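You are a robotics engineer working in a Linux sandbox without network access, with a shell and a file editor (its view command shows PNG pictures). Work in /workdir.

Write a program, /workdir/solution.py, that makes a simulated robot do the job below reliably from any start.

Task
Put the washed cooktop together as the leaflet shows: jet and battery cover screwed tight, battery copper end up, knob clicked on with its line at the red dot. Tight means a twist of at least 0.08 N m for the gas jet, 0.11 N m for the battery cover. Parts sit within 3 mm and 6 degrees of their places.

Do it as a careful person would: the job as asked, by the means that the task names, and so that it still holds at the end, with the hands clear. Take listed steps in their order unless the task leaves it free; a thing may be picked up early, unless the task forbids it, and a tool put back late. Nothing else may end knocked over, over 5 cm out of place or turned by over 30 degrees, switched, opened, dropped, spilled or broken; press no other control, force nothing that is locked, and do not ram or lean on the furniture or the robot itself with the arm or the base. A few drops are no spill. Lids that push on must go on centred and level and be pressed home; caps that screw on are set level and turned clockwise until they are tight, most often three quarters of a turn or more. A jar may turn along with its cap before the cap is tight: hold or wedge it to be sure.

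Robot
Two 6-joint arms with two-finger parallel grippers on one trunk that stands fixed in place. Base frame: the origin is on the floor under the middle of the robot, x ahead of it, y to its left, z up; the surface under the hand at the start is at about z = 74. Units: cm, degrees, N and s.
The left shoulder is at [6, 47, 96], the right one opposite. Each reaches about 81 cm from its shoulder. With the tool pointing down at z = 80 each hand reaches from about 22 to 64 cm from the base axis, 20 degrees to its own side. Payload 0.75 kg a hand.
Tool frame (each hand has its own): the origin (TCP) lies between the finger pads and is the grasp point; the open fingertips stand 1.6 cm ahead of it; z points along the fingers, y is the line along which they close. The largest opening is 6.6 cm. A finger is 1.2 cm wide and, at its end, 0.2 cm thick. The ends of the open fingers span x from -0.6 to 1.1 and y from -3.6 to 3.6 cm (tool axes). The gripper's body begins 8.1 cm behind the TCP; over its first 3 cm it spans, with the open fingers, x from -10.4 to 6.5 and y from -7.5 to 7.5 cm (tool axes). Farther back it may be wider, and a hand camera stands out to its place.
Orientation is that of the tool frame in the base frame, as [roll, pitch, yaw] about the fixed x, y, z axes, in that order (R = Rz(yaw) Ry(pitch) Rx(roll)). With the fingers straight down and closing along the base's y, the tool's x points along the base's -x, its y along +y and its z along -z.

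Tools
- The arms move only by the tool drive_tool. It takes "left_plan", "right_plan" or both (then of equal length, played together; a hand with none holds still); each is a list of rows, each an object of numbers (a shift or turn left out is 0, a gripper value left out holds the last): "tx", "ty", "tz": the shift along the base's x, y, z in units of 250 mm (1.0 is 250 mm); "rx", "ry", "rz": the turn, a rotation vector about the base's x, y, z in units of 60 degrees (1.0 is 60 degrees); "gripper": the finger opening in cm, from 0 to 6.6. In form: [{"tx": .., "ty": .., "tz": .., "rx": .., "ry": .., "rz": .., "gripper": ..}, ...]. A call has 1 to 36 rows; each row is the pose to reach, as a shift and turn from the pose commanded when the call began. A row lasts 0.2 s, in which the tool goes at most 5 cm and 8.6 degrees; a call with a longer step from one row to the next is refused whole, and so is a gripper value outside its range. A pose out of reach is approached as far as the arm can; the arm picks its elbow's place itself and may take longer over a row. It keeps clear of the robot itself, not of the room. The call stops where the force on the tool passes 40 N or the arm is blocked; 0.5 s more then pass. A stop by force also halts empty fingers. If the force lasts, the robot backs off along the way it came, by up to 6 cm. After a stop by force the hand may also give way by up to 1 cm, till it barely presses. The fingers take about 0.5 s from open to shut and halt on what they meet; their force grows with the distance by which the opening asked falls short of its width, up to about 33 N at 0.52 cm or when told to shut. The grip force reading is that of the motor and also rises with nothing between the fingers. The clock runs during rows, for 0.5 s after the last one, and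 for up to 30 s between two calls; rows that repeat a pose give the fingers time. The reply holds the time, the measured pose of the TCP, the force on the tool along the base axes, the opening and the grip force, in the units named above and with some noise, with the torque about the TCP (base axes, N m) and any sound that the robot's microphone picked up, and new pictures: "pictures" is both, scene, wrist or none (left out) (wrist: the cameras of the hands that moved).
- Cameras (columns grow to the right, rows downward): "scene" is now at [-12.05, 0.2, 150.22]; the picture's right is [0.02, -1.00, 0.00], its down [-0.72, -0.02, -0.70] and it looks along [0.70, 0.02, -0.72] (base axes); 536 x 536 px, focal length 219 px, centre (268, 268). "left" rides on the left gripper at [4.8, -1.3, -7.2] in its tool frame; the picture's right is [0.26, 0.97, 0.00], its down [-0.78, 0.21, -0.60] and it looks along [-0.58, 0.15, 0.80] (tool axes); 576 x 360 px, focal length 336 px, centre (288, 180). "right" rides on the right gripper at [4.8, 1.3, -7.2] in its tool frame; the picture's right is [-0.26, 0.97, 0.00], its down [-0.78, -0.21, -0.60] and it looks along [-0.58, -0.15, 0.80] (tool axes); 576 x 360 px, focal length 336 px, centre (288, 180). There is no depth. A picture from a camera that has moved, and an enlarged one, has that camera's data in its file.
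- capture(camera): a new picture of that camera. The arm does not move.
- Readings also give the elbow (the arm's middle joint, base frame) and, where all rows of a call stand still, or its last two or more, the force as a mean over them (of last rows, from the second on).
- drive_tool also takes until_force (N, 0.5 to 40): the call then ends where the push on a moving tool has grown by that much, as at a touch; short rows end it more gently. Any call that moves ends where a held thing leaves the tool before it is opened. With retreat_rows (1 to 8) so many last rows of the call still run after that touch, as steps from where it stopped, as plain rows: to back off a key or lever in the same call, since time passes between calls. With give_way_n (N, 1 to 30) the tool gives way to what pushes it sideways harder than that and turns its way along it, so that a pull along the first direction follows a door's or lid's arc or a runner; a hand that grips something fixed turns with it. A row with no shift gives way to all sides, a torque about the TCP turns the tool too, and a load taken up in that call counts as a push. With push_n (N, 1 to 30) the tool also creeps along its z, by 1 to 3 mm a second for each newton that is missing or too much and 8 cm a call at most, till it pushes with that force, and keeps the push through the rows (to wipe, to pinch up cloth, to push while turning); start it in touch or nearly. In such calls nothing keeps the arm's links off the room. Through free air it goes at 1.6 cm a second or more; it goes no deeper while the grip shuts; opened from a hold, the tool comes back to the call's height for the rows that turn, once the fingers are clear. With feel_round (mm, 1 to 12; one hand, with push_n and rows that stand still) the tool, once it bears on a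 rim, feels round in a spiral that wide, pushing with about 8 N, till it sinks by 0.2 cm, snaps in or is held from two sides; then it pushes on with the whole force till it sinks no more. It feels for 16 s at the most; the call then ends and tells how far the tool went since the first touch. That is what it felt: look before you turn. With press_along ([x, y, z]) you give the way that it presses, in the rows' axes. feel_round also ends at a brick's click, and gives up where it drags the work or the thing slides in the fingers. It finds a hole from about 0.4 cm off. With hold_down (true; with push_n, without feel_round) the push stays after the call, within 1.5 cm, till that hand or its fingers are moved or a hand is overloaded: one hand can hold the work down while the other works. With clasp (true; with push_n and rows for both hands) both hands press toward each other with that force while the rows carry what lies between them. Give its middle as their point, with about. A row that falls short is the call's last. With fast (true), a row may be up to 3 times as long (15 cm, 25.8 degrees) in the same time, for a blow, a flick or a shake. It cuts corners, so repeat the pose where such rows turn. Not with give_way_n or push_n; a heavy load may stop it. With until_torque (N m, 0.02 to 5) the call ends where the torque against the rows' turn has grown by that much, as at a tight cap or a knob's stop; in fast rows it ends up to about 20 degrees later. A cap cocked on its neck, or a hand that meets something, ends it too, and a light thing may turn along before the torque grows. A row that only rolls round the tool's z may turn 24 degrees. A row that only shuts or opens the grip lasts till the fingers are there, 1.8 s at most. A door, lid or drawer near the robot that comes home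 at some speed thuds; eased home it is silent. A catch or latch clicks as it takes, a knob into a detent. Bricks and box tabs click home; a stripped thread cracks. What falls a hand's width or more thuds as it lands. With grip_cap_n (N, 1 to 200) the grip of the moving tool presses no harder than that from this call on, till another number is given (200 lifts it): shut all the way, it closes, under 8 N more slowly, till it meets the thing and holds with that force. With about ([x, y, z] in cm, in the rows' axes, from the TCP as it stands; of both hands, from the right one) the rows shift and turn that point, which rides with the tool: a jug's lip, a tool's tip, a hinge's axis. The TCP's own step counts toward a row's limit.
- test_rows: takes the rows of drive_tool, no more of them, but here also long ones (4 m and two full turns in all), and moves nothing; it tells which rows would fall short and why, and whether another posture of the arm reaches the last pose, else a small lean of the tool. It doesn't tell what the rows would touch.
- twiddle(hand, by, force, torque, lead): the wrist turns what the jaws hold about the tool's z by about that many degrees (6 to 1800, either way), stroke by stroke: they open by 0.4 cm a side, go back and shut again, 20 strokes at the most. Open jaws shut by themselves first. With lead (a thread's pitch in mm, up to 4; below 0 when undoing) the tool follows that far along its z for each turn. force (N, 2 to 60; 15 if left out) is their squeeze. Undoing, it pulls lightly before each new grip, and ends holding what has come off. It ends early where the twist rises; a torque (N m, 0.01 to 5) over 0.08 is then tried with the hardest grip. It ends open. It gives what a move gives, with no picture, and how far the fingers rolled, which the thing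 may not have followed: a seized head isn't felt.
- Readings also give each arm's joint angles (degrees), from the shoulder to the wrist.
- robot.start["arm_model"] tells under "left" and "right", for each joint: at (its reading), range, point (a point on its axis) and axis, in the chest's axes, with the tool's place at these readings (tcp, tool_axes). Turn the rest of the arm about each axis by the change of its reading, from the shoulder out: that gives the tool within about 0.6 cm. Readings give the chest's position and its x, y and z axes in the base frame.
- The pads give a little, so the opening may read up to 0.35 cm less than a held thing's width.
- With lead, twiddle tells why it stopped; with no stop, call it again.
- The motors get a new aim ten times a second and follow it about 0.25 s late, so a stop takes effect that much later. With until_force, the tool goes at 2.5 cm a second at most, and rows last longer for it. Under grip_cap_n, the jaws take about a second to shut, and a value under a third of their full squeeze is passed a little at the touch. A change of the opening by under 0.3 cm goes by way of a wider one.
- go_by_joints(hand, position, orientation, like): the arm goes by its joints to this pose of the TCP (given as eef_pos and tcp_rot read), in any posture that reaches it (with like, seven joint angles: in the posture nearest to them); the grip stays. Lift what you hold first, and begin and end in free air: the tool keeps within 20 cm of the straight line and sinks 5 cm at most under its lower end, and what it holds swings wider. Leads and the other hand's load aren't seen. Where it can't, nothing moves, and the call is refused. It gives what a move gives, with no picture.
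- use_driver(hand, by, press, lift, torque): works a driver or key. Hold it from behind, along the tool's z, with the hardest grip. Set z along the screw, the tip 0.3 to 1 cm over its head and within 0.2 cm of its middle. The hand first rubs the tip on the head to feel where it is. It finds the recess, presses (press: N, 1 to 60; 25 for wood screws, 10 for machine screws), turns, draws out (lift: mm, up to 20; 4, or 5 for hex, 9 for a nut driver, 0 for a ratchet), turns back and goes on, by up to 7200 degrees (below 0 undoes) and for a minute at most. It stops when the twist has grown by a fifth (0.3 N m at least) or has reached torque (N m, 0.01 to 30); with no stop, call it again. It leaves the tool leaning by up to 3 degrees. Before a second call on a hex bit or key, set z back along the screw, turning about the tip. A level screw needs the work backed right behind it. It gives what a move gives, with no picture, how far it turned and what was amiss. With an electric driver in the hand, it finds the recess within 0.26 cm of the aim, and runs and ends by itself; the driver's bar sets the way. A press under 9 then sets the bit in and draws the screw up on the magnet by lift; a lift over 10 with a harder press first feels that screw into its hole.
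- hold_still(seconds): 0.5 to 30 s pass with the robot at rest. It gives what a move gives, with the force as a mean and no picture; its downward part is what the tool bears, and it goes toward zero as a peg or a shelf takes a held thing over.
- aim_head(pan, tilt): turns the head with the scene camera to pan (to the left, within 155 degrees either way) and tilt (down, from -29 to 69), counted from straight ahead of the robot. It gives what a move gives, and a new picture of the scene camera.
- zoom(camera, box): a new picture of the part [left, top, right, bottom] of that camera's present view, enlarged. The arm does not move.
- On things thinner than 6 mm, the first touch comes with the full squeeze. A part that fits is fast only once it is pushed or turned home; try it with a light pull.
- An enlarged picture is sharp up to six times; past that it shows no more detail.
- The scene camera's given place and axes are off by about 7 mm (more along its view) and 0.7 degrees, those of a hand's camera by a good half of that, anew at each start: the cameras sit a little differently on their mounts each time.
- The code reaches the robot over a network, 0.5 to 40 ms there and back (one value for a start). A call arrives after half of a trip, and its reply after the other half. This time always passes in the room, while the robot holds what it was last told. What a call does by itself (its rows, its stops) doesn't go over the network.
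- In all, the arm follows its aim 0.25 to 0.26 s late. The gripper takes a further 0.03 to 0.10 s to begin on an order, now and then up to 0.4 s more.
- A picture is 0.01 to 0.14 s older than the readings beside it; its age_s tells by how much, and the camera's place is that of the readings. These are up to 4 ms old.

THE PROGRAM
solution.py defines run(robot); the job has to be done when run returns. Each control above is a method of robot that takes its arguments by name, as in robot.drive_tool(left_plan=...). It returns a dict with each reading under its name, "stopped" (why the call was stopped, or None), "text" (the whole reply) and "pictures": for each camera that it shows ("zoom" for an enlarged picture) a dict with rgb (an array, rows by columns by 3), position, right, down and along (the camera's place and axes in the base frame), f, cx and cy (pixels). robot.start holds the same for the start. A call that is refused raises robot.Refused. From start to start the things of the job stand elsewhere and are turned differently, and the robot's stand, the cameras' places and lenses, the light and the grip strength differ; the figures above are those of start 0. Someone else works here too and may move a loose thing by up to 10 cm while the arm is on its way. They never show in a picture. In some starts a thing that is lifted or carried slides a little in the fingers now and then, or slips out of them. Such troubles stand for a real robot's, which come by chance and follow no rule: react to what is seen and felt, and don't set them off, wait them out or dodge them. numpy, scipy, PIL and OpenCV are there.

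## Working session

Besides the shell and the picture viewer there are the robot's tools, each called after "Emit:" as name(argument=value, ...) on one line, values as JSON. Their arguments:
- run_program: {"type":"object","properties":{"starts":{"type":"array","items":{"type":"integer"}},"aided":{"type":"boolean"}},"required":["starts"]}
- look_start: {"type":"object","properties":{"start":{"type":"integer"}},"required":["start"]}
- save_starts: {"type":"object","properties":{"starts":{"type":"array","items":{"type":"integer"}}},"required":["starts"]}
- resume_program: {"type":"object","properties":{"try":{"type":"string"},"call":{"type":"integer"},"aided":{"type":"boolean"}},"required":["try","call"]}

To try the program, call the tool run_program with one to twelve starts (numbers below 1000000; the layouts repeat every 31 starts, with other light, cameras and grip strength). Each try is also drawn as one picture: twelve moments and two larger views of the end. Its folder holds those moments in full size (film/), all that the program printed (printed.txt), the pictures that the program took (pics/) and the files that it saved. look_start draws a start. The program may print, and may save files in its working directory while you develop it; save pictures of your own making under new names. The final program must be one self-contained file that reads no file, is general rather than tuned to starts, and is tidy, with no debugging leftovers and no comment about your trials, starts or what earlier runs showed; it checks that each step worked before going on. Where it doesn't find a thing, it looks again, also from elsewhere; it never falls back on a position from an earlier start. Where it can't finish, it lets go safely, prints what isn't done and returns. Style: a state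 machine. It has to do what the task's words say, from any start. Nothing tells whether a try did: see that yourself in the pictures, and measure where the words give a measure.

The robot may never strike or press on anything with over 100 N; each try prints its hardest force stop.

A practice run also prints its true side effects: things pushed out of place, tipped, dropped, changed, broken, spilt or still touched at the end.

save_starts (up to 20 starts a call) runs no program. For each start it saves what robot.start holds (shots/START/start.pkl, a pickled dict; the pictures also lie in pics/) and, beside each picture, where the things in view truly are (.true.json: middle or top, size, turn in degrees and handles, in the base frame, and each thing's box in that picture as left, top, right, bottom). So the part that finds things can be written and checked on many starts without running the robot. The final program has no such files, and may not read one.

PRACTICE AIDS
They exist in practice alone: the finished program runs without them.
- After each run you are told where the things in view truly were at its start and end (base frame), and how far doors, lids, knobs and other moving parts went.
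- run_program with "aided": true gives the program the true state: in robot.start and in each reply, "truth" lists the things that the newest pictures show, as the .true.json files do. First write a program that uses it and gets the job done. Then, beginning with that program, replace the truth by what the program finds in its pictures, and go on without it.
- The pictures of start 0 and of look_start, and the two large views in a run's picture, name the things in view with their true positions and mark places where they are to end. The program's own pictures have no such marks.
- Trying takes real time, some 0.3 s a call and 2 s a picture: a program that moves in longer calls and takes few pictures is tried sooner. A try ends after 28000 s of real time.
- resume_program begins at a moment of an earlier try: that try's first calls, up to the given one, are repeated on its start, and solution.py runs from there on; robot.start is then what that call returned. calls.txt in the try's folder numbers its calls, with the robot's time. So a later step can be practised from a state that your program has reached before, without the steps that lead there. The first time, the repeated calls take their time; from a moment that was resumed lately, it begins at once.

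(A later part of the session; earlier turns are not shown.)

```bash
cd /workdir && cat src/i_job.py
```

```text
# ---------------------------------------------------------------- looking from a hand

def vantage(arm, thing, others, views):
    """A posture from which an arm sees a thing well, and from another side than some views do."""
    points, ranked = thing.probes[::len(thing.probes) // 40 + 1], []
    rays = [unit(thing.centre - view.eye) for view in views]
    for way in product((-60, -30, 0, 30, 60), (-25, -10, 5, 20, 35, 50), (0, -60, 60), (19, 25, 31)):
        T = viewpoint(arm, thing.centre, *way)
        cost = strain(arm, T)
        if cost < np.inf:
            q, eye = arm.joints_for(T), (T @ arm.mount)[:3, 3]
            apart = min([norm(np.cross(ray, unit(thing.centre - eye))) for ray in rays], default=0)
            trip = norm((q - arm.q) * JOINT_SWEEP)
            steep = max(unit(eye - thing.centre)[2] - 0.5, 0) if views else 0
            ranked.append((0.2 * cost + way[3] / 90 + trip / 300 + steep - min(apart, 0.8), q, eye))
    fixed, moving, best = Space([thing, *others]), Space(arm.rig.other(arm).whole()), (np.inf, None)
    for cost, q, eye in sorted(ranked, key=lambda entry: entry[0]):
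        if cost < best[0]:
            cost += 1.5 * hidden(eye, points, others + moving.things).mean()
        if cost < best[0]:
            bodies = arm.fingers(arm.tool_at(q)) + arm.body(q)[:2]
            if all(fixed.gap(body, 3) > 2.5 and moving.gap(body, 6) > 5.5 for body in bodies):
                best = (cost, q)
    return best[1]


def in_hand(views, part, tool, others):
    """A held part as the views show it, where it may have slid or swung between the fingers."""
    pinch = tool @ shift(PAD_MIDDLE, 0, 0.8)
    spread = (0.4, 0.15, 0.4, 4, 8, 3)
    found, score = snap(views, [part], others, (0.4, 0.2, 0.4), spread, pinch, 0.2)
    if score < CLEAR:
        swung = [part.at(pinch @ turn(1, angle) @ inverse(pinch) @ part.pose) for angle in steps(48, 6)]
        second = snap(views, swung, others, (1.5, 0.25, 1.5), spread, pinch, 0.25)
        return second if second[1] > score + 0.02 else (found, score)
    return found, score


def misplacement(part, place):
    """How far a part is from a place: sideways, upwards, and by what angle."""
    place = uprighted(part.pose, place) if part.shape.round else place
    error = difference(part.pose, place)
    return norm(error[:2]), error[2], norm(error[3:])


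# ---------------------------------------------------------------- the job

PATIENCE = 9        # how many troubles one step may have


class State(Enum):
    CALIBRATE = auto()
    SURVEY = auto()
    CHOOSE = auto()
    PICK = auto()
    CARRY = auto()
    HAND_OVER = auto()
    PUT_DOWN = auto()
    ALIGN = auto()
    INSERT = auto()
    CLICK = auto()
    START_THREAD = auto()
    TIGHTEN = auto()
    CHECK = auto()
    RECOVER = auto()
    FINISH = auto()


class Job:
    """The state machine. Each state is the method of its name, and returns the next state."""

    def __init__(self, robot):
        self.rig = Rig(robot)
        picture = robot.start["pictures"]["scene"]
        self.head, self.head_steel = given_place(picture), None
        self.head_lens = {key: picture[key] for key in ("f", "cx", "cy")}
        self.scene, self.planner, self.meeting = None, None, None
        self.todo = list(STEPS)
        self.part = None        # the part of the present step, where it stands
        self.berth = None       # the arm, hold and pose of the grasp in progress
        self.load = None        # the held part, in the tool's frame
        self.seated = False     # whether the part is on its seat, so that it is not to be lifted
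        self.fast = False       # whether it has clicked, or has been turned tight
        self.troubles = 0

    def run(self):
        state = State.CALIBRATE
        while state:
            try:
                state = getattr(self, state.name.lower())()
            except Trouble as trouble:
                print(f"{state.name.lower()}: {trouble}")
                self.troubles += 1
                state = State.RECOVER if self.troubles < PATIENCE + 4 else None
        if self.todo:
            print("Not done:", ", ".join(step.name for step in self.todo))

    @property
    def step(self):
        return self.todo[0]

    @property
    def arm(self):
        return self.berth.arm

    @property
    def free_arm(self):
        return self.rig.other(self.arm)

    @property
    def held(self):
        return self.load.at(self.arm.tool @ self.load.pose)

    def goal(self, height):
        """The pose that the held part is to have at a height over its place."""
        place = self.scene.place_of(self.step) @ shift(z=height)
        return uprighted(self.held.pose, place) if self.step.shape.round else place

    # ------------------------------------------------------------ moving

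    def go(self, arm, q, opening=None):
        carrying = self.load and arm is self.arm
        things = self.scene.things + self.rig.other(arm).whole()
        if not carrying and (self.load or self.seated):
            things.append(self.held if self.load else self.part)
        width = max(arm.opening, opening or 0)
        arm.travel(Space(things).route(arm, q, width, self.load if carrying else None), opening)

    def park(self, *arms):
        for arm in arms:
            if np.abs(arm.q - arm.parked).max() > 4:
                self.go(arm, arm.parked)

    def close_in(self, berth, part, others):
        """Brings the open hand to a part, by what its camera shows on the way, and shuts it."""
        arm, relative = berth.arm, inverse(part.pose) @ berth.tool
        back = pose(at=berth.away * BACK_OFF)
        self.go(arm, arm.joints_for(back @ berth.tool), berth.hold.opening)
        arm.settle(back @ berth.tool, within=0.3)
        seen, score = snap([arm.look()], [part], others, (0.5, 0.5, 0), (0.3, 0.3, 0.05, 1, 1, 2))
        if score < LIKELY:
            raise Trouble(f"the {self.step.name} is not where it was")
        goal = (uprighted(part.pose, seen.pose) if part.shape.round else seen.pose) @ relative
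        try:
            arm.settle(pose(at=berth.away * 1.8) @ goal, within=0.2)
            arm.settle(goal, within=0.1)
            arm.grip(0)
            if not berth.gripping:
                raise Trouble(f"the fingers did not get the {self.step.name}")
        except Trouble:
            arm.grip(berth.hold.opening)
            arm.slide(back @ goal)
            raise

    def release(self):
        """Opens the hand and backs away; the part stays where it is."""
        arm, self.part = self.arm, self.held
        arm.follow([arm.q])
        arm.grip(self.berth.hold.opening)
        self.load = None
        arm.slide(pose(at=self.berth.away * (BACK_OFF + 0.5)) @ arm.tool)

    def stroke(self, start, pushing=False):
        """Turns the held part clockwise, opens and comes back; tells whether it met the full twist."""
        arm, axis = self.arm, self.held.pose[:3, 3]
        stopped = arm.swing(axis, start, 0, -self.berth.stroke, pushing=pushing,
                            until_torque=self.step.twist)
        arm.follow([arm.q])
        arm.grip(self.berth.hold.opening)
        arm.swing(axis, start, difference(arm.tool, start)[5], 0)
        return "torque" in (stopped or "")

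    # ------------------------------------------------------------ looking

    def head_view(self, target, radius):
        return self.rig.look("scene", self.head_lens, lambda: self.head, self.head_steel, target, radius)

    def watch(self, arm, thing, views, radius):
        """Adds a view of a thing by a free hand, which goes to where it sees well, if it can."""
        q = vantage(arm, thing, self.scene.without(thing), views)
        if q is not None:
            self.go(arm, q)
            views.append(arm.look(thing.centre, radius))

    def second_looks(self, part, count):
        """Views of a part by both hands, set right by the cooktop; the free one moves `count` times."""
        radius, views = part.shape.radius + 3, [self.arm.look()]
        for _ in range(count):
            self.watch(self.free_arm, part, views, radius)
        if len(views) < 2:
            views.append(self.free_arm.look(part.centre, radius))
        for view in views:
            register(view, self.scene.cooktop, self.scene.fitted + [part], part.centre)
        return views

    def measure_load(self, views):
        """Learns from some views how the part sits in the hand."""
        part, score = in_hand(views, self.held, self.arm.tool, self.scene.things)
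        if score < LIKELY or not self.berth.gripping:
            raise Trouble(f"the {self.step.name} is not to be seen in the hand")
        place = uprighted(self.held.pose, part.pose) if part.shape.round else part.pose
        self.load = part.at(inverse(self.arm.tool) @ place)
        self.berth = replace(self.berth, hold=replace(self.berth.hold, tool=inverse(self.load.pose)))

    def missing(self):
        shapes = [step.shape for step in self.todo]
        for part in self.scene.loose:
            if part.shape in shapes:
                shapes.remove(part.shape)
        return shapes

    # ------------------------------------------------------------ states

    def calibrate(self):
        """Finds the cooktop, and learns each arm's errors by looking at it from many postures."""
        for arm in self.rig.arms:
            arm.travel([arm.parked])
        view = self.head_view(np.array([48, -2, 81]), 26)
        fit = find_on_level(view, COOKTOP, shift(50, 0, TABLE_TOP + PLATE_HEIGHT), (16, 14), steps(9, 3))
        self.scene, sightings = Scene(fit.pose), []
        raised = np.array([0, -7, 0, 0, 0, 0])
        for arm in self.rig.arms:
            colours = []
            for way in CALIBRATION_VIEWS:
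                q = arm.joints_for(viewpoint(arm, apply(self.scene.cooktop.pose, [-6, 0, 0]), *way))
                if not allowed(q):
                    continue
                arm.travel([arm.q + raised, q + raised, q])
                seen = arm.look()
                found = line_up(seen, self.scene.cooktop, 10 if len(colours) < 3 else 5, (3, 3, 3, 5, 5, 5))
                if found.agreement > 0.6:
                    weights = np.linalg.cholesky(found.information + 1e-6 * np.eye(6)).T
                    sightings.append(Sighting(arm, arm.q, inverse(seen.place) @ found.pose, weights))
                    colours.append(plate_colour(seen, found.pose))
                    self.scene = Scene(calibrate(self.rig.arms, sightings, fit.pose)[0])
            arm.travel([arm.q + raised, arm.parked])
            if len(colours) < 4:
                raise Trouble(f"the {arm.side} hand does not find the cooktop")
            arm.steel = np.median(colours, 0)
        found = line_up(view, self.scene.cooktop, 2.5, np.ones(6))
        self.head = self.scene.cooktop.pose @ inverse(found.pose) @ self.head
        self.head_steel = plate_colour(view, found.pose)
        return State.SURVEY

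    def survey(self):
        """Finds all loose parts: with the head, then with the hands, then in any position."""
        scene = self.scene
        self.park(*self.rig.arms)
        wide, *views = [self.head_view(apply(scene.cooktop.pose, (x, y, -6)), radius) for x, y, radius in
                        ((5, 0, 70), (-4, 34, 28), (-7, -35, 24), (14, -34, 24), (0, 0, 26))]
        known, scene.loose = scene.loose, []
        scene.find_cooktop(views[3])
        scene.find_furniture(wide, *views[:2])
        scene.find_expected(views, known + scene.racked)
        scene.find_parts(views, self.missing())
        groups = [views]
        for (x, y), arm in product(((-6, 24), (-6, 42), (12, 42), (12, 24)), self.rig.arms[::-1]):
            if self.missing():
                spot = Thing(GUARD, scene.cooktop.pose @ shift(x, y * arm.outward, 3 - PLATE_HEIGHT))
                looks = [wide]
                self.watch(arm, spot, looks, None)
                groups.append(looks[1:])
                scene.find_parts(looks[1:], self.missing())
        for least, views in product((CLEAR, LIKELY), groups):
            scene.find_parts(views, self.missing(), True, least)
        return State.CHOOSE

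    def choose(self):
        """Takes the part for the next step that is easiest to fetch, and looks at it closely."""
        if not self.todo:
            return State.FINISH
        scene, self.seated, self.fast = self.scene, False, False
        parts = [part for part in scene.loose if part.shape is self.step.shape]
        if not parts:
            raise Trouble(f"the {self.step.name} is not to be seen")
        self.planner = Planner(self.rig, scene, self.step)
        part = min(parts, key=lambda part: self.planner.fetching(part)[0]) if parts[1:] else parts[0]
        arm, views = self.rig.left if part.centre[1] > 0 else self.rig.right, []
        self.park(self.rig.other(arm))
        for _ in range(2):
            self.watch(arm, part, views, part.shape.radius + 3)
        self.part, score = scene.look_closer(views or [self.head_view(part.centre, 12)], part)
        if score < LIKELY:
            scene.loose.remove(part)
            scene.mistaken.append(part)
            raise Trouble(f"the {self.step.name} is not where it was")
        scene.loose[scene.loose.index(part)] = self.part
        berth = self.planner.fetching(self.part)[1]
        if not berth:
            raise Trouble(f"there is no way to take hold of the {self.step.name}")
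        self.berth = berth
        return State.PICK

    def pick(self):
        self.park(self.free_arm)
        self.close_in(self.berth, self.part, self.scene.without(self.part))
        self.scene.loose.remove(self.part)
        self.load = Thing(self.part.shape, inverse(self.berth.hold.tool))
        self.arm.slide(shift(z=self.scene.rise_for(self.part) + 0.5) @ self.arm.tool, 0.5)
        return State.CARRY

    def carry(self):
        """Takes the held part to over its place, or to a change of hold."""
        placing = self.planner.placing(self.arm, self.berth.hold)
        if not placing or placing.cost > self.planner.endings[0].cost + HAND_OVER + 1.5:
            self.meeting = self.planner.passing([replace(self.berth, cost=0)])
            if self.meeting and (not placing or self.meeting.cost < placing.cost):
                return State.HAND_OVER
        if not placing:
            return State.PUT_DOWN
        self.berth = placing
        self.park(self.free_arm)
        over = shift(z=self.step.hover - self.step.let_go) @ placing.tool
        self.go(self.arm, self.arm.joints_for(shift(z=1.8) @ over))
        self.arm.settle(shift(z=0.6) @ over, within=0.3)
        return State.ALIGN

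    def hand_over(self):
        """Passes the held part to the other hand."""
        giving, taking = self.meeting.giving, self.meeting.taking
        self.park(taking.arm)
        self.go(giving.arm, giving.arm.joints_for(giving.tool))
        giving.arm.settle(giving.tool, within=0.3)
        self.go(taking.arm, taking.arm.joints_for(taking.tool @ shift(z=-8)), taking.hold.opening)
        self.measure_load([arm.look() for arm in self.rig.arms])
        part, planned = self.held, taking.tool @ inverse(taking.hold.tool)
        place = uprighted(planned, part.pose) if part.shape.round else part.pose
        taking = replace(taking, tool=place @ taking.hold.tool)
        self.close_in(taking, part, [])
        giving.arm.grip(giving.hold.opening)
        self.berth, self.load = taking, Thing(part.shape, inverse(taking.hold.tool))
        giving.arm.slide(giving.arm.tool @ shift(z=-6))
        return State.CARRY

    def put_down(self):
        """Sets the held part down in a free place, to take it anew or to leave it there."""
        _, part, berth = self.planner.putting_down(self.arm, self.berth.hold)
        if not part:
            _, part, berth = self.planner.putting_down(self.arm, self.berth.hold, useful=False)
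        if not part:
            raise Trouble(f"there is no place to put the {self.step.name} down")
        self.berth, arm = berth, self.arm
        self.park(self.free_arm)
        self.go(arm, arm.joints_for(shift(z=3) @ berth.tool))
        if self.troubles < PATIENCE:
            self.measure_load([arm.look()])
        place = uprighted(self.held.pose, part.pose) if part.shape.round else part.pose
        arm.settle(shift(z=1.5) @ place, self.load.pose, 0.2)
        arm.lower(shift(z=-0.1) @ place, self.load.pose, give=0.6)
        self.release()
        self.scene.loose.append(self.part)
        return State.CHOOSE if self.troubles < PATIENCE else State.FINISH

    def align(self):
        """Measures where the held part is over its place, and sets it straight."""
        for looks in (2, 0, 0):
            self.measure_load(self.second_looks(self.held, looks))
            aside, _, angle = misplacement(self.held, self.goal(0))
            q = self.arm.joints_for(self.goal(self.step.let_go) @ self.berth.hold.tool)
            if not allowed(q) or self.planner.space.room(self.arm, q, self.berth.hold.opening) < 0.4:
                raise Trouble(f"the {self.step.name} has shifted in the hand")
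            self.arm.settle(self.goal(self.step.hover), self.load.pose, 0.08)
            if aside < 0.4 and angle < 3:
                break
        return State.INSERT

    def insert(self):
        """Lowers the held part on to its seat."""
        step, arm = self.step, self.arm
        self.rig.sounds.clear()
        if arm.lower(self.goal(step.let_go), self.load.pose, step.entry - step.let_go) > step.slack:
            raise Trouble(f"the {step.name} does not go in")
        self.seated = True
        return {None: State.CHECK, "click": State.CLICK, "screw": State.START_THREAD}[step.fastening]

    def click(self):
        """Presses the part down till it is heard to snap on."""
        for _ in range(8):
            if "snap" in self.rig.sounds:
                break
            self.arm.nudge(shift(z=self.held.pose[2, 3] - self.goal(0)[2, 3] - 0.3) @ self.goal(0),
                           self.load.pose, (0.3, 0.3, 1), pushing=True)
        self.fast = "snap" in self.rig.sounds
        return State.CHECK

    def start_thread(self):
        """Presses the part lightly on its thread and gives it a first turn."""
        self.park(self.free_arm)
        self.arm.lower(self.goal(-0.5), self.load.pose, give=0.6)
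        self.stroke(self.arm.tool, pushing=True)
        return State.CHECK

    def tighten(self):
        """Turns the part clockwise, stroke by stroke, till its twist stops the hand twice running."""
        step, stops = self.step, 0
        berth = self.berth = self.planner.endings[0]
        arm, start = berth.arm, shift(z=-step.let_go / 2) @ berth.tool
        self.park(self.free_arm)
        self.go(arm, arm.joints_for(pose(at=berth.away * BACK_OFF) @ start), berth.hold.opening)
        self.load = Thing(step.shape, inverse(berth.hold.tool))
        arm.settle(pose(at=berth.away * 1.8) @ start, within=0.2)
        for _ in range(int(step.turns * 360 / berth.stroke) + 3):
            arm.settle(start, within=0.15)
            arm.grip(0)
            if not berth.gripping:
                raise Trouble(f"the fingers did not get the {step.name}")
            stops = stops + 1 if self.stroke(start) else 0
            if stops == 2:
                self.fast = True
                return State.CHECK
        raise Trouble(f"the {step.name} does not get tight")

    def check(self):
        """Lets go, and measures whether the part sits in its place."""
        scene, step = self.scene, self.step
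        if self.load:
            self.release()
        left, place = self.part, scene.place_of(step)
        place = uprighted(left.pose, place) if step.shape.round else place
        screwing = step.fastening == "screw" and not self.fast
        for looks in (0, 2):
            self.part, score = snap(self.second_looks(left, looks), [left, left.at(place)], scene.things,
                                    (0.3, 0.3, 0.6), (0.3, 0.3, 0.4, 4, 4, 4), step=0.15)
            aside, above, angle = misplacement(self.part, place)
            sits = score > LIKELY and aside < 0.25 and above < 0.2 + screwing * step.let_go and angle < 5
            if sits:
                break
        if sits and screwing:
            return State.TIGHTEN
        self.seated = False
        if sits and (self.fast or not step.fastening):
            scene.fitted.append(self.part)
            self.todo.pop(0)
            self.troubles = 0
            return State.CHOOSE
        scene.loose.append(self.part)
        raise Trouble(f"the {step.name} does not sit right")

    def recover(self):
        """Goes on after a trouble, by where the part of the present step is."""
        giving_up = self.troubles >= PATIENCE
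        if self.seated and not giving_up:
            return State.CHECK
        if self.load and self.seated:
            self.release()
        if self.load and self.berth.gripping:
            self.arm.slide(shift(z=self.step.hover - self.step.let_go) @ self.arm.tool, 0.4)
            return State.PUT_DOWN if giving_up or self.troubles == 5 else State.CARRY
        self.load = None
        if giving_up:
            return State.FINISH
        return State.CALIBRATE if self.head_steel is None else State.SURVEY

    def finish(self):
        """Takes both hands clear."""
        self.park(*self.rig.arms)


def run(robot):
    Job(robot).run()
```

```bash
cd /workdir && cat src/d_vision.py src/f_calib.py
```

```text
# ---------------------------------------------------------------- pictures

DIRECTIONS = 8
COLOURS = ["dark", "brass", "copper", "blue", "white", "cream", "wood"]
NO_SHIFT = np.zeros((1, 3))
CONTRAST = {CUP: 0.55, GUARD: 0.8}      # these have fainter edges than the other parts


def ramp(x, zero, one):
    return np.clip((x - zero) / (one - zero), 0, 1)


def given_place(picture):
    axes = np.column_stack([picture["right"], picture["down"], picture["along"]])
    return pose(Rotation.from_matrix(axes).as_matrix(), picture["position"])


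class View:
    """A picture with its camera's pose, how that shows plain steel, and the robot's body then."""

    def __init__(self, picture, place, steel=None, body=()):
        self.rgb = np.asarray(picture["rgb"], np.float32)
        self.f, self.middle = picture["f"], np.array([picture["cx"], picture["cy"]])
        self.size = np.array(self.rgb.shape[1::-1])
        self.place, self.steel, self.body = place, steel, body

    @cached_property
    def halved(self):
        rgb = cv2.resize(self.rgb[:self.size[1] // 2 * 2, :self.size[0] // 2 * 2], None,
                         fx=0.5, fy=0.5, interpolation=cv2.INTER_AREA)
        cx, cy = self.middle / 2
        return View(dict(rgb=rgb, f=self.f / 2, cx=cx, cy=cy), self.place, self.steel, self.body)

    def coarsened(self, point, step):
        """The view, shrunk till a step at that point is about three pixels long."""
        fine = step > 4 * self.pixel_size(point) and self.size.min() > 80
        return self.halved.coarsened(point, step) if fine else self

    @property
    def eye(self):
        return self.place[:3, 3]

    def project(self, points):
        p = (points - self.eye) @ self.place[:3, :3]
        return self.middle + self.f * p[..., :2] / np.maximum(p[..., 2:], 1e-3)

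    def rays(self, pixels):
        flat = (np.asarray(pixels, float) - self.middle) / self.f
        return np.concatenate([flat, np.ones_like(flat[..., :1])], -1) @ self.place[:3, :3].T

    def on_level(self, pixels, z):
        rays = self.rays(pixels)
        return self.eye + rays * (z - self.eye[2]) / np.minimum(rays[..., 2:], -1e-3)

    def shows(self, points, border=3):
        pixels = self.project(points)
        return ((pixels > border) & (pixels < self.size - border)).all(-1)

    def hides(self, points, things):
        return hidden(self.eye, points, [*things, *self.body])

    def pixel_size(self, point):
        return norm(point - self.eye) / self.f

    def read(self, image, pixels, *layer):
        x, y = np.moveaxis(np.clip(pixels, 0, self.size - 1).astype(int), -1, 0)
        return image[(*layer, y, x)]

    @cached_property
    def smooth(self):
        return cv2.GaussianBlur(self.rgb, (0, 0), 0.7)

    @cached_property
    def edge_maps(self):
        """For each direction, how clearly an edge with that normal passes near each pixel."""
        image = np.log(cv2.GaussianBlur(self.rgb, (0, 0), 1.0) + 12)
        gx, gy = cv2.Sobel(image, -1, 1, 0) / 8, cv2.Sobel(image, -1, 0, 1) / 8
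        xx, xy, yy = (gx * gx).sum(2), (gx * gy).sum(2), (gy * gy).sum(2)
        maps = []
        for angle in np.arange(DIRECTIONS) * np.pi / DIRECTIONS:
            c, s = float(np.cos(angle)), float(np.sin(angle))
            across = np.maximum(c * c * xx + 2 * c * s * xy + s * s * yy, 0)
            clear = np.maximum(np.sqrt(across) - np.sqrt(np.maximum(xx + yy - across, 0)), 0)
            clear = cv2.dilate(clear / (clear + 0.06), np.ones((3, 3), np.uint8))
            clear = cv2.GaussianBlur(clear, (0, 0), 1.2)
            maps.append(clear - 0.5 * cv2.blur(clear, (25, 25)))
        return np.array(maps)

    @cached_property
    def colour_maps(self):
        """For each of COLOURS, how well each pixel goes with it."""
        r, g, b = np.moveaxis(np.log((self.smooth + 4) / (self.steel + 4)), -1, 0)
        red, yellow, light = r - g, g - b, np.maximum(np.maximum(r, g), b)
        return np.array([
            ramp(light, -0.5, -0.85) * ramp(np.abs(yellow), 0.6, 0.3),
            ramp(yellow, 0.4, 0.6) * ramp(red - 0.3 * yellow, 0.22, 0.12),
            ramp(red, 0.33, 0.42) * ramp(red - 0.3 * yellow, 0.12, 0.22),
            ramp(yellow, -0.08, -0.2) * ramp(light, -1.9, -1.5),
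            ramp(light, -1.0, -0.6) * ramp(yellow, 0.13, 0.03),
            ramp(light, -0.8, -0.4) * ramp(np.abs(yellow - 0.1), 0.1, 0.05),
            ramp(np.abs(red - 0.28), 0.15, 0.08) * ramp(np.abs(yellow - 0.31), 0.22, 0.12)])

    def covered(self, things):
        """A mask of the pixels that the things and the robot take up."""
        mask = np.zeros(self.size[::-1], np.uint8)
        for thing in [*things, *self.body]:
            triangles = apply(thing.pose, thing.shape.triangles)
            ahead = ((triangles - self.eye) @ self.place[:3, 2]).min(1) > 0.5
            for triangle in self.project(triangles[ahead]).astype(np.int32):
                cv2.fillConvexPoly(mask, triangle, 1)
        return cv2.dilate(mask, np.ones((5, 5), np.uint8)) > 0

    def edges_near(self, pixels, normals, reach):
        """How far along each normal the four clearest edges lie; infinite where there are fewer."""
        offsets = np.arange(-reach - 1.5, reach + 1.51, 0.5)
        line = pixels[:, None] + offsets[:, None] * normals[:, None] - 0.5
        sideways = normals[:, None, ::-1] * (1.5, -1.5)
        colours = sum(cv2.remap(self.smooth, (line + k * sideways).astype(np.float32), None,
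                                cv2.INTER_LINEAR, borderMode=cv2.BORDER_REPLICATE)
                      for k in (-1, 0, 1)) / 3
        slope = norm(colours[:, 4:] - colours[:, :-4]) / 3.46
        before, here, after = slope[:, :-2], slope[:, 1:-1], slope[:, 2:]
        strength = here / (colours[:, 3:-3].mean(2) + 25) * ((here > before) & (here >= after))
        found = offsets[3:-3] + (before - after) / np.minimum(before - 2 * here + after, -1e-9) / 4
        best = np.argsort(-strength, 1)[:, :4]
        found, strength = np.take_along_axis(found, best, 1), np.take_along_axis(strength, best, 1)
        return np.where(strength > np.maximum(0.012, strength[:, :1] / 4), found, np.inf)


def outline(view, thing, others, count):
    """Points on the thing's edges that the view shows, with their normals in the picture."""
    ends, faces, sharp = thing.shape.edges
    eye = apply(inverse(thing.pose), view.eye)
    facing = (thing.shape.normals[faces] * (eye - ends[:, :1])).sum(2) > 0
    rim = facing[:, 0] != facing[:, 1]
    ends = apply(thing.pose, ends[rim | (sharp & facing[:, 0])])
    lengths = view.f * norm(unit(ends[:, 1] - view.eye) - unit(ends[:, 0] - view.eye))
    total = np.r_[0, np.cumsum(lengths)]
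    marks = np.arange(1.0, total[-1], max(total[-1] / (5 * count), 2.0))
    edge = np.searchsorted(total, marks) - 1
    along = ends[edge, 1] - ends[edge, 0]
    points = ends[edge, 0] + along * ((marks - total[edge]) / lengths[edge])[:, None]
    keep = np.flatnonzero(view.shows(points))
    keep = keep[::len(keep) // (2 * count) + 1]
    keep = keep[~view.hides(points[keep], [thing, *others])]
    points, along = points[keep], along[keep]
    tangent = unit(view.project(points + 1e-3 * along) - view.project(points))
    return points, tangent[:, ::-1] * (-1, 1)


def surface(view, thing, others):
    """Points on the thing's surface that the view shows, their colours, and the share not hidden."""
    points, faces = thing.shape.skin
    points, normals = apply(thing.pose, points), thing.shape.normals[faces] @ thing.pose[:3, :3].T
    facing = np.flatnonzero((normals * unit(view.eye - points)).sum(1) > 0.3)
    facing = facing[~hidden(view.eye, points[facing], [thing])]
    shown = facing[view.shows(points[facing])]
    shown = shown[~view.hides(points[shown], others)]
    return points[shown], thing.shape.colours[faces[shown]], len(shown) / max(len(facing), 1)


@dataclass
class Fit:
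    pose: np.ndarray
    agreement: float        # the share of the visible outline that lies on edges in the pictures
    information: np.ndarray


def refine(thing, views, others, spread, frame=None, reaches=(6, 4, 3, 2)):
    """Moves a thing till its edges lie on those in the pictures.

    `spread` is how far it is expected to be off, as a shift and a turn in `frame`.
    """
    frame = pose(at=thing.pose[:3, 3]) if frame is None else frame
    prior = np.diag(1 / np.square(spread))
    moved, fit = np.zeros(6), Fit(thing.pose, 0.0, np.zeros((6, 6)))
    for reach in reaches:
        slopes, offsets = [], []
        for view in views:
            points, normals = outline(view, thing.at(fit.pose), others, 200)
            if len(points) < 8:
                continue
            p = apply(inverse(view.place), points)
            slope = np.c_[normals, -(normals * p[:, :2]).sum(1) / p[:, 2]] * view.f / p[:, 2:]
            slope = slope @ view.place[:3, :3].T @ frame[:3, :3]
            arms = apply(inverse(frame), points) - moved[:3]
            slopes.append(np.c_[slope, np.radians(np.cross(arms, slope))])
            offsets.append(view.edges_near(view.project(points), normals, reach))
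        if not slopes:
            break
        slopes, offsets = np.concatenate(slopes), np.minimum(np.concatenate(offsets), 1e3)
        step = np.zeros(6)
        for scale in np.geomspace(max(reach / 1.5, 1), max(reach / 5, 0.8), 8):
            misses = offsets - (slopes @ step)[:, None]
            misses = np.take_along_axis(misses, np.abs(misses).argmin(1)[:, None], 1)[:, 0]
            weighted = slopes.T / (1 + (misses / scale) ** 2) ** 2 / 9
            information = weighted @ slopes
            step += np.linalg.solve(information + prior, weighted @ misses - prior @ (moved + step))
        moved += step
        fit = Fit(frame @ from_twist(moved) @ inverse(frame) @ thing.pose,
                  float(np.mean(np.abs(misses) < 1.2)), information)
    return fit


def edge_scores(view, thing, others, shifts, count=60):
    """For each shift of the thing, how well its outline meets edges in the picture."""
    points, normals = outline(view, thing, others, count)
    if len(points) < 8:
        return np.zeros(len(shifts))
    layer = np.round(np.arctan2(normals[:, 1], normals[:, 0]) / np.pi * DIRECTIONS).astype(int)
    pixels = view.project(points + shifts[:, None])
    return view.read(view.edge_maps, pixels, layer % DIRECTIONS).mean(1).clip(0)


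def likeness(views, thing, others, step, shifts=NO_SHIFT):
    """For each shift of the thing, how well the views go with its edges and its colours."""
    total, shares = np.zeros(len(shifts)), 0
    for view in views:
        view = view.coarsened(thing.centre, step)
        points, colours, share = surface(view, thing, others)
        fits, weights = 0, 0
        for layer, colour in enumerate(COLOURS):
            coloured = points[colours == colour]
            if len(coloured):
                pixels = view.project(coloured[::len(coloured) // 40 + 1] + shifts[:, None])
                fits += len(coloured) ** 0.5 * view.read(view.colour_maps, pixels, layer).mean(1)
                weights += len(coloured) ** 0.5
        if weights:
            total += share * edge_scores(view, thing, others, shifts) * fits / weights
            shares += share
    return total / max(shares, 0.5) / CONTRAST.get(thing.shape, 1)


def snap(views, guesses, others, reach, spread, frame=None, step=None):
    """The thing as it goes best with the views, and how well, starting from several guesses.

    Each guess is tried at shifts of up to `reach`, along the axes of `frame` that are free to move.
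    """
    step = step or guesses[0].shape.radius / 8
    axes = np.eye(3) if frame is None else frame[:3, :3]
    shifts = corners(*[steps(limit, step) for limit in reach]) @ axes.T
    ranked = []
    for guess in guesses:
        scores = likeness(views, guess, others, step, shifts)
        ranked.append((scores.max(), guess.at(pose(at=shifts[scores.argmax()]) @ guess.pose)))
    ranked.sort(key=lambda pair: -pair[0])
    results = []
    for score, thing in ranked[:6]:
        if score < 0.7 * ranked[0][0]:
            break
        widest = np.clip(step / min(view.pixel_size(thing.centre) for view in views), 3, 16)
        reaches = np.round(np.geomspace(widest, 2, 4 if widest < 8 else 6))
        fit = refine(thing, views, others, spread, frame, reaches)
        thing = thing.at(fit.pose)
        results.append((thing, np.sqrt(fit.agreement * likeness(views, thing, others, step / 2)[0])))
    return max(results, key=lambda pair: pair[1])


def line_up(view, thing, angle, spread):
    """Fits a large thing in one view whose camera may be turned by up to `angle` from its pose."""
    middle = view.eye + view.place[:3, 2] * norm(thing.centre - view.eye)
    frame, distance = pose(view.place[:3, :3], middle), norm(middle - view.eye)
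    across = steps(distance * np.radians(angle), 3 * distance / view.f)
    shifts = corners(across, across, [0]) @ frame[:3, :3].T
    best = (-1, None)
    for roll, depth in product(steps(angle / 2, 2.5), steps(angle / 4, 1.2)):
        T = frame @ shift(z=depth) @ turn(2, roll) @ inverse(frame) @ thing.pose
        scores = edge_scores(view, thing.at(T), [], shifts, 100)
        if scores.max() > best[0]:
            best = (scores.max(), pose(at=shifts[scores.argmax()]) @ T)
    return refine(thing.at(best[1]), [view], [], spread, reaches=(12, 8, 6, 4, 3, 2))


def register(view, landmark, others, point):
    """Corrects a view's pose by a known thing that it shows round a point; tells how well that went."""
    fit = refine(landmark, [view], others, [0.15, 0.15, 0.15, 0.3, 0.3, 0.3], pose(at=point))
    view.place = landmark.pose @ inverse(fit.pose) @ view.place
    return fit.agreement


def plate_colour(view, cooktop):
    points = apply(cooktop, corners(np.linspace(-17, 10, 14), np.linspace(-11, 11, 12), [0.02]))
    points = points[view.shows(points)]
    return np.median(view.read(view.smooth, view.project(points[~view.hides(points, [])])), 0)


# ---------------------------------------------------------------- calibration

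# How far an arm's joint zeros, camera mount and footing are expected to be off.
ARM_ERRORS = np.array([2.5] * 6 + [0.4] * 3 + [0.35] * 3 + [0.1, 0.1, 0.3, 0.3, 0.3, 0.1])
# Views of the cooktop that tell those errors apart: azimuth, lean, roll, distance.
CALIBRATION_VIEWS = [(0, 10, 0, 26), (0, 10, 50, 20), (-45, 45, 50, 36), (45, 45, 50, 36),
                     (45, 45, 100, 27), (45, 30, -50, 27), (0, 10, -100, 20), (0, 45, -100, 36),
                     (-45, 45, -100, 27)]


def viewpoint(arm, target, azimuth, lean, roll, distance):
    """The tool pose that has a target in view just beyond the fingertips.

    The azimuth counts from the way from the shoulder to the target, positive towards the middle.
    """
    T = leaning(heading(target - arm.chain.shoulder) - arm.outward * azimuth, lean)
    T = T @ turn(2, -arm.outward * roll)
    camera = T @ arm.mount
    return pose(at=target - apply(camera, distance * unit(np.array([0, -0.3, 1])))) @ T


@dataclass
class Sighting:
    """The cooktop as a hand camera saw it from one posture."""
    arm: Arm
    q: np.ndarray
    seen: np.ndarray
    weights: np.ndarray


def calibrate(arms, sightings, cooktop):
    """Sets the arms' errors that fit the sightings; returns the cooktop's pose and the misfits."""

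    def unpack(x):
        for arm, errors in zip(arms, x[3:].reshape(len(arms), -1)):
            arm.set_errors(errors)
        return displaced(cooktop, np.array([x[0], x[1], 0, 0, 0, x[2]]))

    def misfits(x):
        T = unpack(x)
        return np.array([s.weights @ difference(s.arm.tool_at(s.q) @ s.arm.mount @ s.seen, T)
                         for s in sightings])

    spread = np.r_[3.0, 3.0, 3.0, np.tile(ARM_ERRORS, len(arms))]
    x = least_squares(lambda x: np.r_[misfits(x).ravel(), x / spread], np.zeros(len(spread)),
                      loss="soft_l1", f_scale=2.0, x_scale=spread, max_nfev=30).x
    return unpack(x), norm(misfits(x))
```

```bash
cd /workdir && cat src/g_scene.py
```

```text
# ---------------------------------------------------------------- what stands on the table

ON_A_LEVEL = np.array([2, 2, 0.01, 0.01, 0.01, 10])    # how far a thing that stands flat may be off
LYING_LOOSE = np.array([1, 1, 0.15, 5, 5, 15])         # and one that may lean on something
CLEAR, LIKELY = 0.56, 0.42      # scores from which a part counts as seen, when sought and when expected


def resting(shape, rest, place):
    """The shape in one of its rests, with its middle over a place, at every heading that matters."""
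    alike = shape.round and abs(rest[2, 2]) > 0.99
    middle = apply(rest, shape.centre)
    rest = shift(-middle[0], -middle[1]) @ rest
    return [Thing(shape, pose(at=place) @ turn(2, angle) @ rest)
            for angle in ([0] if alike else range(0, 360, 30 if shape is CAP else 15))]


def find_on_level(view, shape, place, reach, yaws, others=()):
    """Looks for a large thing that stands somewhere round a place, by its edges alone."""
    step = 3 * view.pixel_size(place[:3, 3])
    shifts = corners(steps(reach[0], step), steps(reach[1], step), [0])
    best = (0, place)
    for yaw in yaws:
        T = place @ turn(2, yaw)
        scores = edge_scores(view, Thing(shape, T), others, shifts, 100)
        if scores.max() > best[0]:
            best = (scores.max(), pose(at=shifts[scores.argmax()]) @ T)
    return refine(Thing(shape, best[1]), [view], others, ON_A_LEVEL, reaches=(8, 6, 4, 3, 2))


class Scene:
    """The things on the table, as far as they are known."""

    def __init__(self, cooktop):
        self.cooktop = Thing(COOKTOP, cooktop)
        self.trays = []
        self.furniture = [Thing(TABLE, shift(z=TABLE_TOP)), Thing(TRUNK, np.eye(4))]
        self.loose, self.fitted = [], []
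        self.mistaken = []      # sightings that a closer look did not bear out

    @property
    def things(self):
        foot = Thing(COOKTOP_FOOT, self.cooktop.pose)
        return [self.cooktop, foot, *self.trays, *self.furniture, *self.loose, *self.fitted]

    def without(self, part):
        return [thing for thing in self.things if thing is not part]

    def place_of(self, step):
        return self.cooktop.pose @ step.place

    def rise_for(self, part):
        """How far a part has to go straight up to be free of what is round it."""
        return 4.0 if part.shape in (SUPPORT, BATTERY) else 2.5

    def floor(self, point):
        """The height of the level that a thing at this point stands on."""
        x, y, _ = apply(inverse(self.cooktop.pose), point)
        if -18.5 < x < 11.5 and abs(y) < 12.5:
            return self.cooktop.pose[2, 3]
        for tray in self.trays:
            x, y, _ = apply(inverse(tray.pose), point)
            if abs(x) < 16 and abs(y) < 15.5:
                return TABLE_TOP + TRAY_FLOOR
        return TABLE_TOP

    def free_spots(self, shape, side):
        """Level places on one side of the cooktop with room for a part, the roomiest first."""
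        grid = apply(self.cooktop.pose, corners(np.arange(-16, 9, 2), side * np.arange(20, 54, 2), [0]))
        grid[:, 2] = [self.floor(point) for point in grid]
        ring = np.c_[np.cos(np.arange(12) * np.pi / 6), np.sin(np.arange(12) * np.pi / 6), np.zeros(12)]
        things = [thing for thing in self.things if thing.shape is not TABLE]
        for margin in (5, 3, 1):
            around = np.concatenate([ring * radius for radius in np.arange(0.5, shape.radius + margin)])
            free = [spot for spot in grid if gaps_to(things, spot + around + 0.8 * UP, 1).min() > 0.6]
            yield from sorted(free, key=lambda spot: norm(spot[:2] - (42, 30 * side)))[:1]

    def spots(self, view, shape, others):
        """Places under those patches of the shape's colour that no known thing accounts for."""
        colours = set(shape.colours) & set(COLOURS[:4]) or {"white"}
        patch = sum(view.colour_maps[COLOURS.index(colour)] for colour in colours)
        alike = [thing for thing in others if thing.shape not in (TRAY, RACK_TRAY, TABLE, WALL)]
        if shape is CUP or "brass" in colours:
            alike = [thing for thing in alike if thing.shape is not COOKTOP]
        grid = np.stack(np.meshgrid(*map(np.arange, view.size)), -1)
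        x, y, _ = np.moveaxis(apply(inverse(self.cooktop.pose), view.on_level(grid, TABLE_TOP)), -1, 0)
        patch = patch * ~view.covered(alike) * ((x > -23.5) & (x < 40) & (np.abs(y) < 62))
        size = shape.radius / view.pixel_size(view.on_level(view.size / 2, TABLE_TOP))
        density = cv2.GaussianBlur(patch.astype(np.float32), (0, 0), min(size / 2, 30))
        places = []
        while len(places) < 8 and density.max() > 0.06:
            pixel = cv2.minMaxLoc(density)[3]
            cv2.circle(density, pixel, int(1.2 * size) + 2, 0, -1)
            for level in (self.cooktop.pose[2, 3], TABLE_TOP + TRAY_FLOOR):
                point = view.on_level(pixel, level + shape.centre[2])
                if abs(self.floor(point) - level) < 1:
                    places.append(np.r_[point[:2], self.floor(point)])
        return places

    def search(self, view, shape, rests):
        """The best match for a part of this shape in a view, and its likeness."""
        others, best = self.things, (None, 0.0)
        reach = (0.8 * shape.radius + 0.3,) * 2 + (0,)
        for place in self.spots(view, shape, others):
            near = [thing for thing in others
                    if thing.shape.radius > 10 or norm(thing.centre - place) < 25]
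            guesses = [guess for rest in rests for guess in resting(shape, rest, place)]
            thing, score = snap([view], guesses, near, reach, ON_A_LEVEL)
            if score > best[1] and self.has_room_for(thing):
                best = (thing, score)
        return best

    def has_room_for(self, part, overlap=0.6):
        taken = self.loose + self.fitted + [thing for thing in self.mistaken if thing.shape is part.shape]
        gaps = gaps_to(taken, part.probes, 1)
        clear = gaps.min() > -0.3 and np.mean(gaps < 0.15) < 0.25
        return clear and gaps_to(self.things, part.probes, 1).min() > -overlap

    def look_closer(self, views, part):
        """A part as close views show it, and how well; if need be, in another rest than was thought."""
        shape, others = part.shape, self.without(part)
        floor = np.r_[part.centre[:2], self.floor(part.centre)]
        best = snap(views, [part], others, (1, 1, 0), LYING_LOOSE)
        for rest in shape.rests:
            if best[1] < CLEAR - 0.05 or shape in (CAP, KNOB) and tilt(rest) < 40:
                match = snap(views, resting(shape, rest, floor), others, (1, 1, 0), LYING_LOOSE)
                best = max(best, match, key=lambda match: match[1])
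        return best

    def find_cooktop(self, view):
        """Follows the cooktop, with what is fitted to it, if it has been moved."""
        old = self.cooktop.pose
        fit = find_on_level(view, COOKTOP, old, (11, 11), steps(9, 3), self.fitted)
        if fit.agreement > 0.6 and norm(difference(fit.pose, old) / (1, 1, 1, 4, 4, 4)) > 0.4:
            self.cooktop = self.cooktop.at(fit.pose)
            self.fitted = [part.at(fit.pose @ inverse(old) @ part.pose) for part in self.fitted]

    def find_furniture(self, wide, left, right):
        """Finds the trays, the leaflet and the wall in the head's views."""
        on_table = shift(z=-PLATE_HEIGHT) @ self.cooktop.pose
        self.trays, self.furniture = [], self.furniture[:2]
        for view, shape, y in ((left, TRAY, 31), (right, RACK_TRAY, -31)):
            fit = find_on_level(view, shape, on_table @ shift(-4, y), (12, 10), steps(15, 2.5), self.things)
            self.trays += [Thing(shape, fit.pose)] if fit.agreement > 0.4 else []
        fit = find_on_level(wide, LEAFLET, on_table @ shift(24), (14, 14), steps(24, 2), self.things)
        self.furniture += [Thing(LEAFLET, fit.pose)] if fit.agreement > 0.6 else []
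        fit = find_on_level(wide, TABLE_EDGE, on_table @ shift(15, -66), (0, 12), steps(9, 1), self.things)
        self.furniture += [Thing(WALL, fit.pose @ shift(y=3))] if fit.agreement > 0.4 else []

    @property
    def racked(self):
        """The pan supports as they would stand in their rack."""
        racks = [tray.pose for tray in self.trays if tray.shape is RACK_TRAY]
        return [Thing(SUPPORT, rack @ slot) for rack, slot in product(racks, RACK_SLOTS)]

    def find_expected(self, views, guesses):
        """Adds those of some guessed parts that the views bear out."""
        for guess in guesses:
            others = self.things + [other for other in guesses if norm(other.centre - guess.centre) > 2]
            if self.has_room_for(guess, 1.0):
                part, score = max((snap([view], [guess], others, (0.4, 0.4, 0), (.3, .3, .01, 1, 1, 2), step=0.3)
                                   for view in views), key=lambda match: match[1])
                self.loose += [part] if score > CLEAR - 0.1 else []

    def find_parts(self, views, wanted, upset=False, least=CLEAR):
        """Adds what the views show of the wanted shapes, the clearest first; `upset` allows any rest."""

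        def search(shape):
            rests = [rest for rest in shape.rests if upset or tilt(rest) < 40]
            return max((self.search(view, shape, rests) for view in views),
                       key=lambda match: match[1], default=(None, 0))

        wanted = list(wanted)
        for shapes in ([GUARD], set(wanted) - {GUARD}):
            matches = {shape: search(shape) for shape in shapes if shape in wanted}
            while matches:
                shape = max(matches, key=lambda shape: matches[shape][1])
                part, score = matches.pop(shape)
                if score < least:
                    break
                if self.has_room_for(part):
                    self.loose.append(part)
                    wanted.remove(shape)
                if shape in wanted:
                    matches[shape] = search(shape)
```

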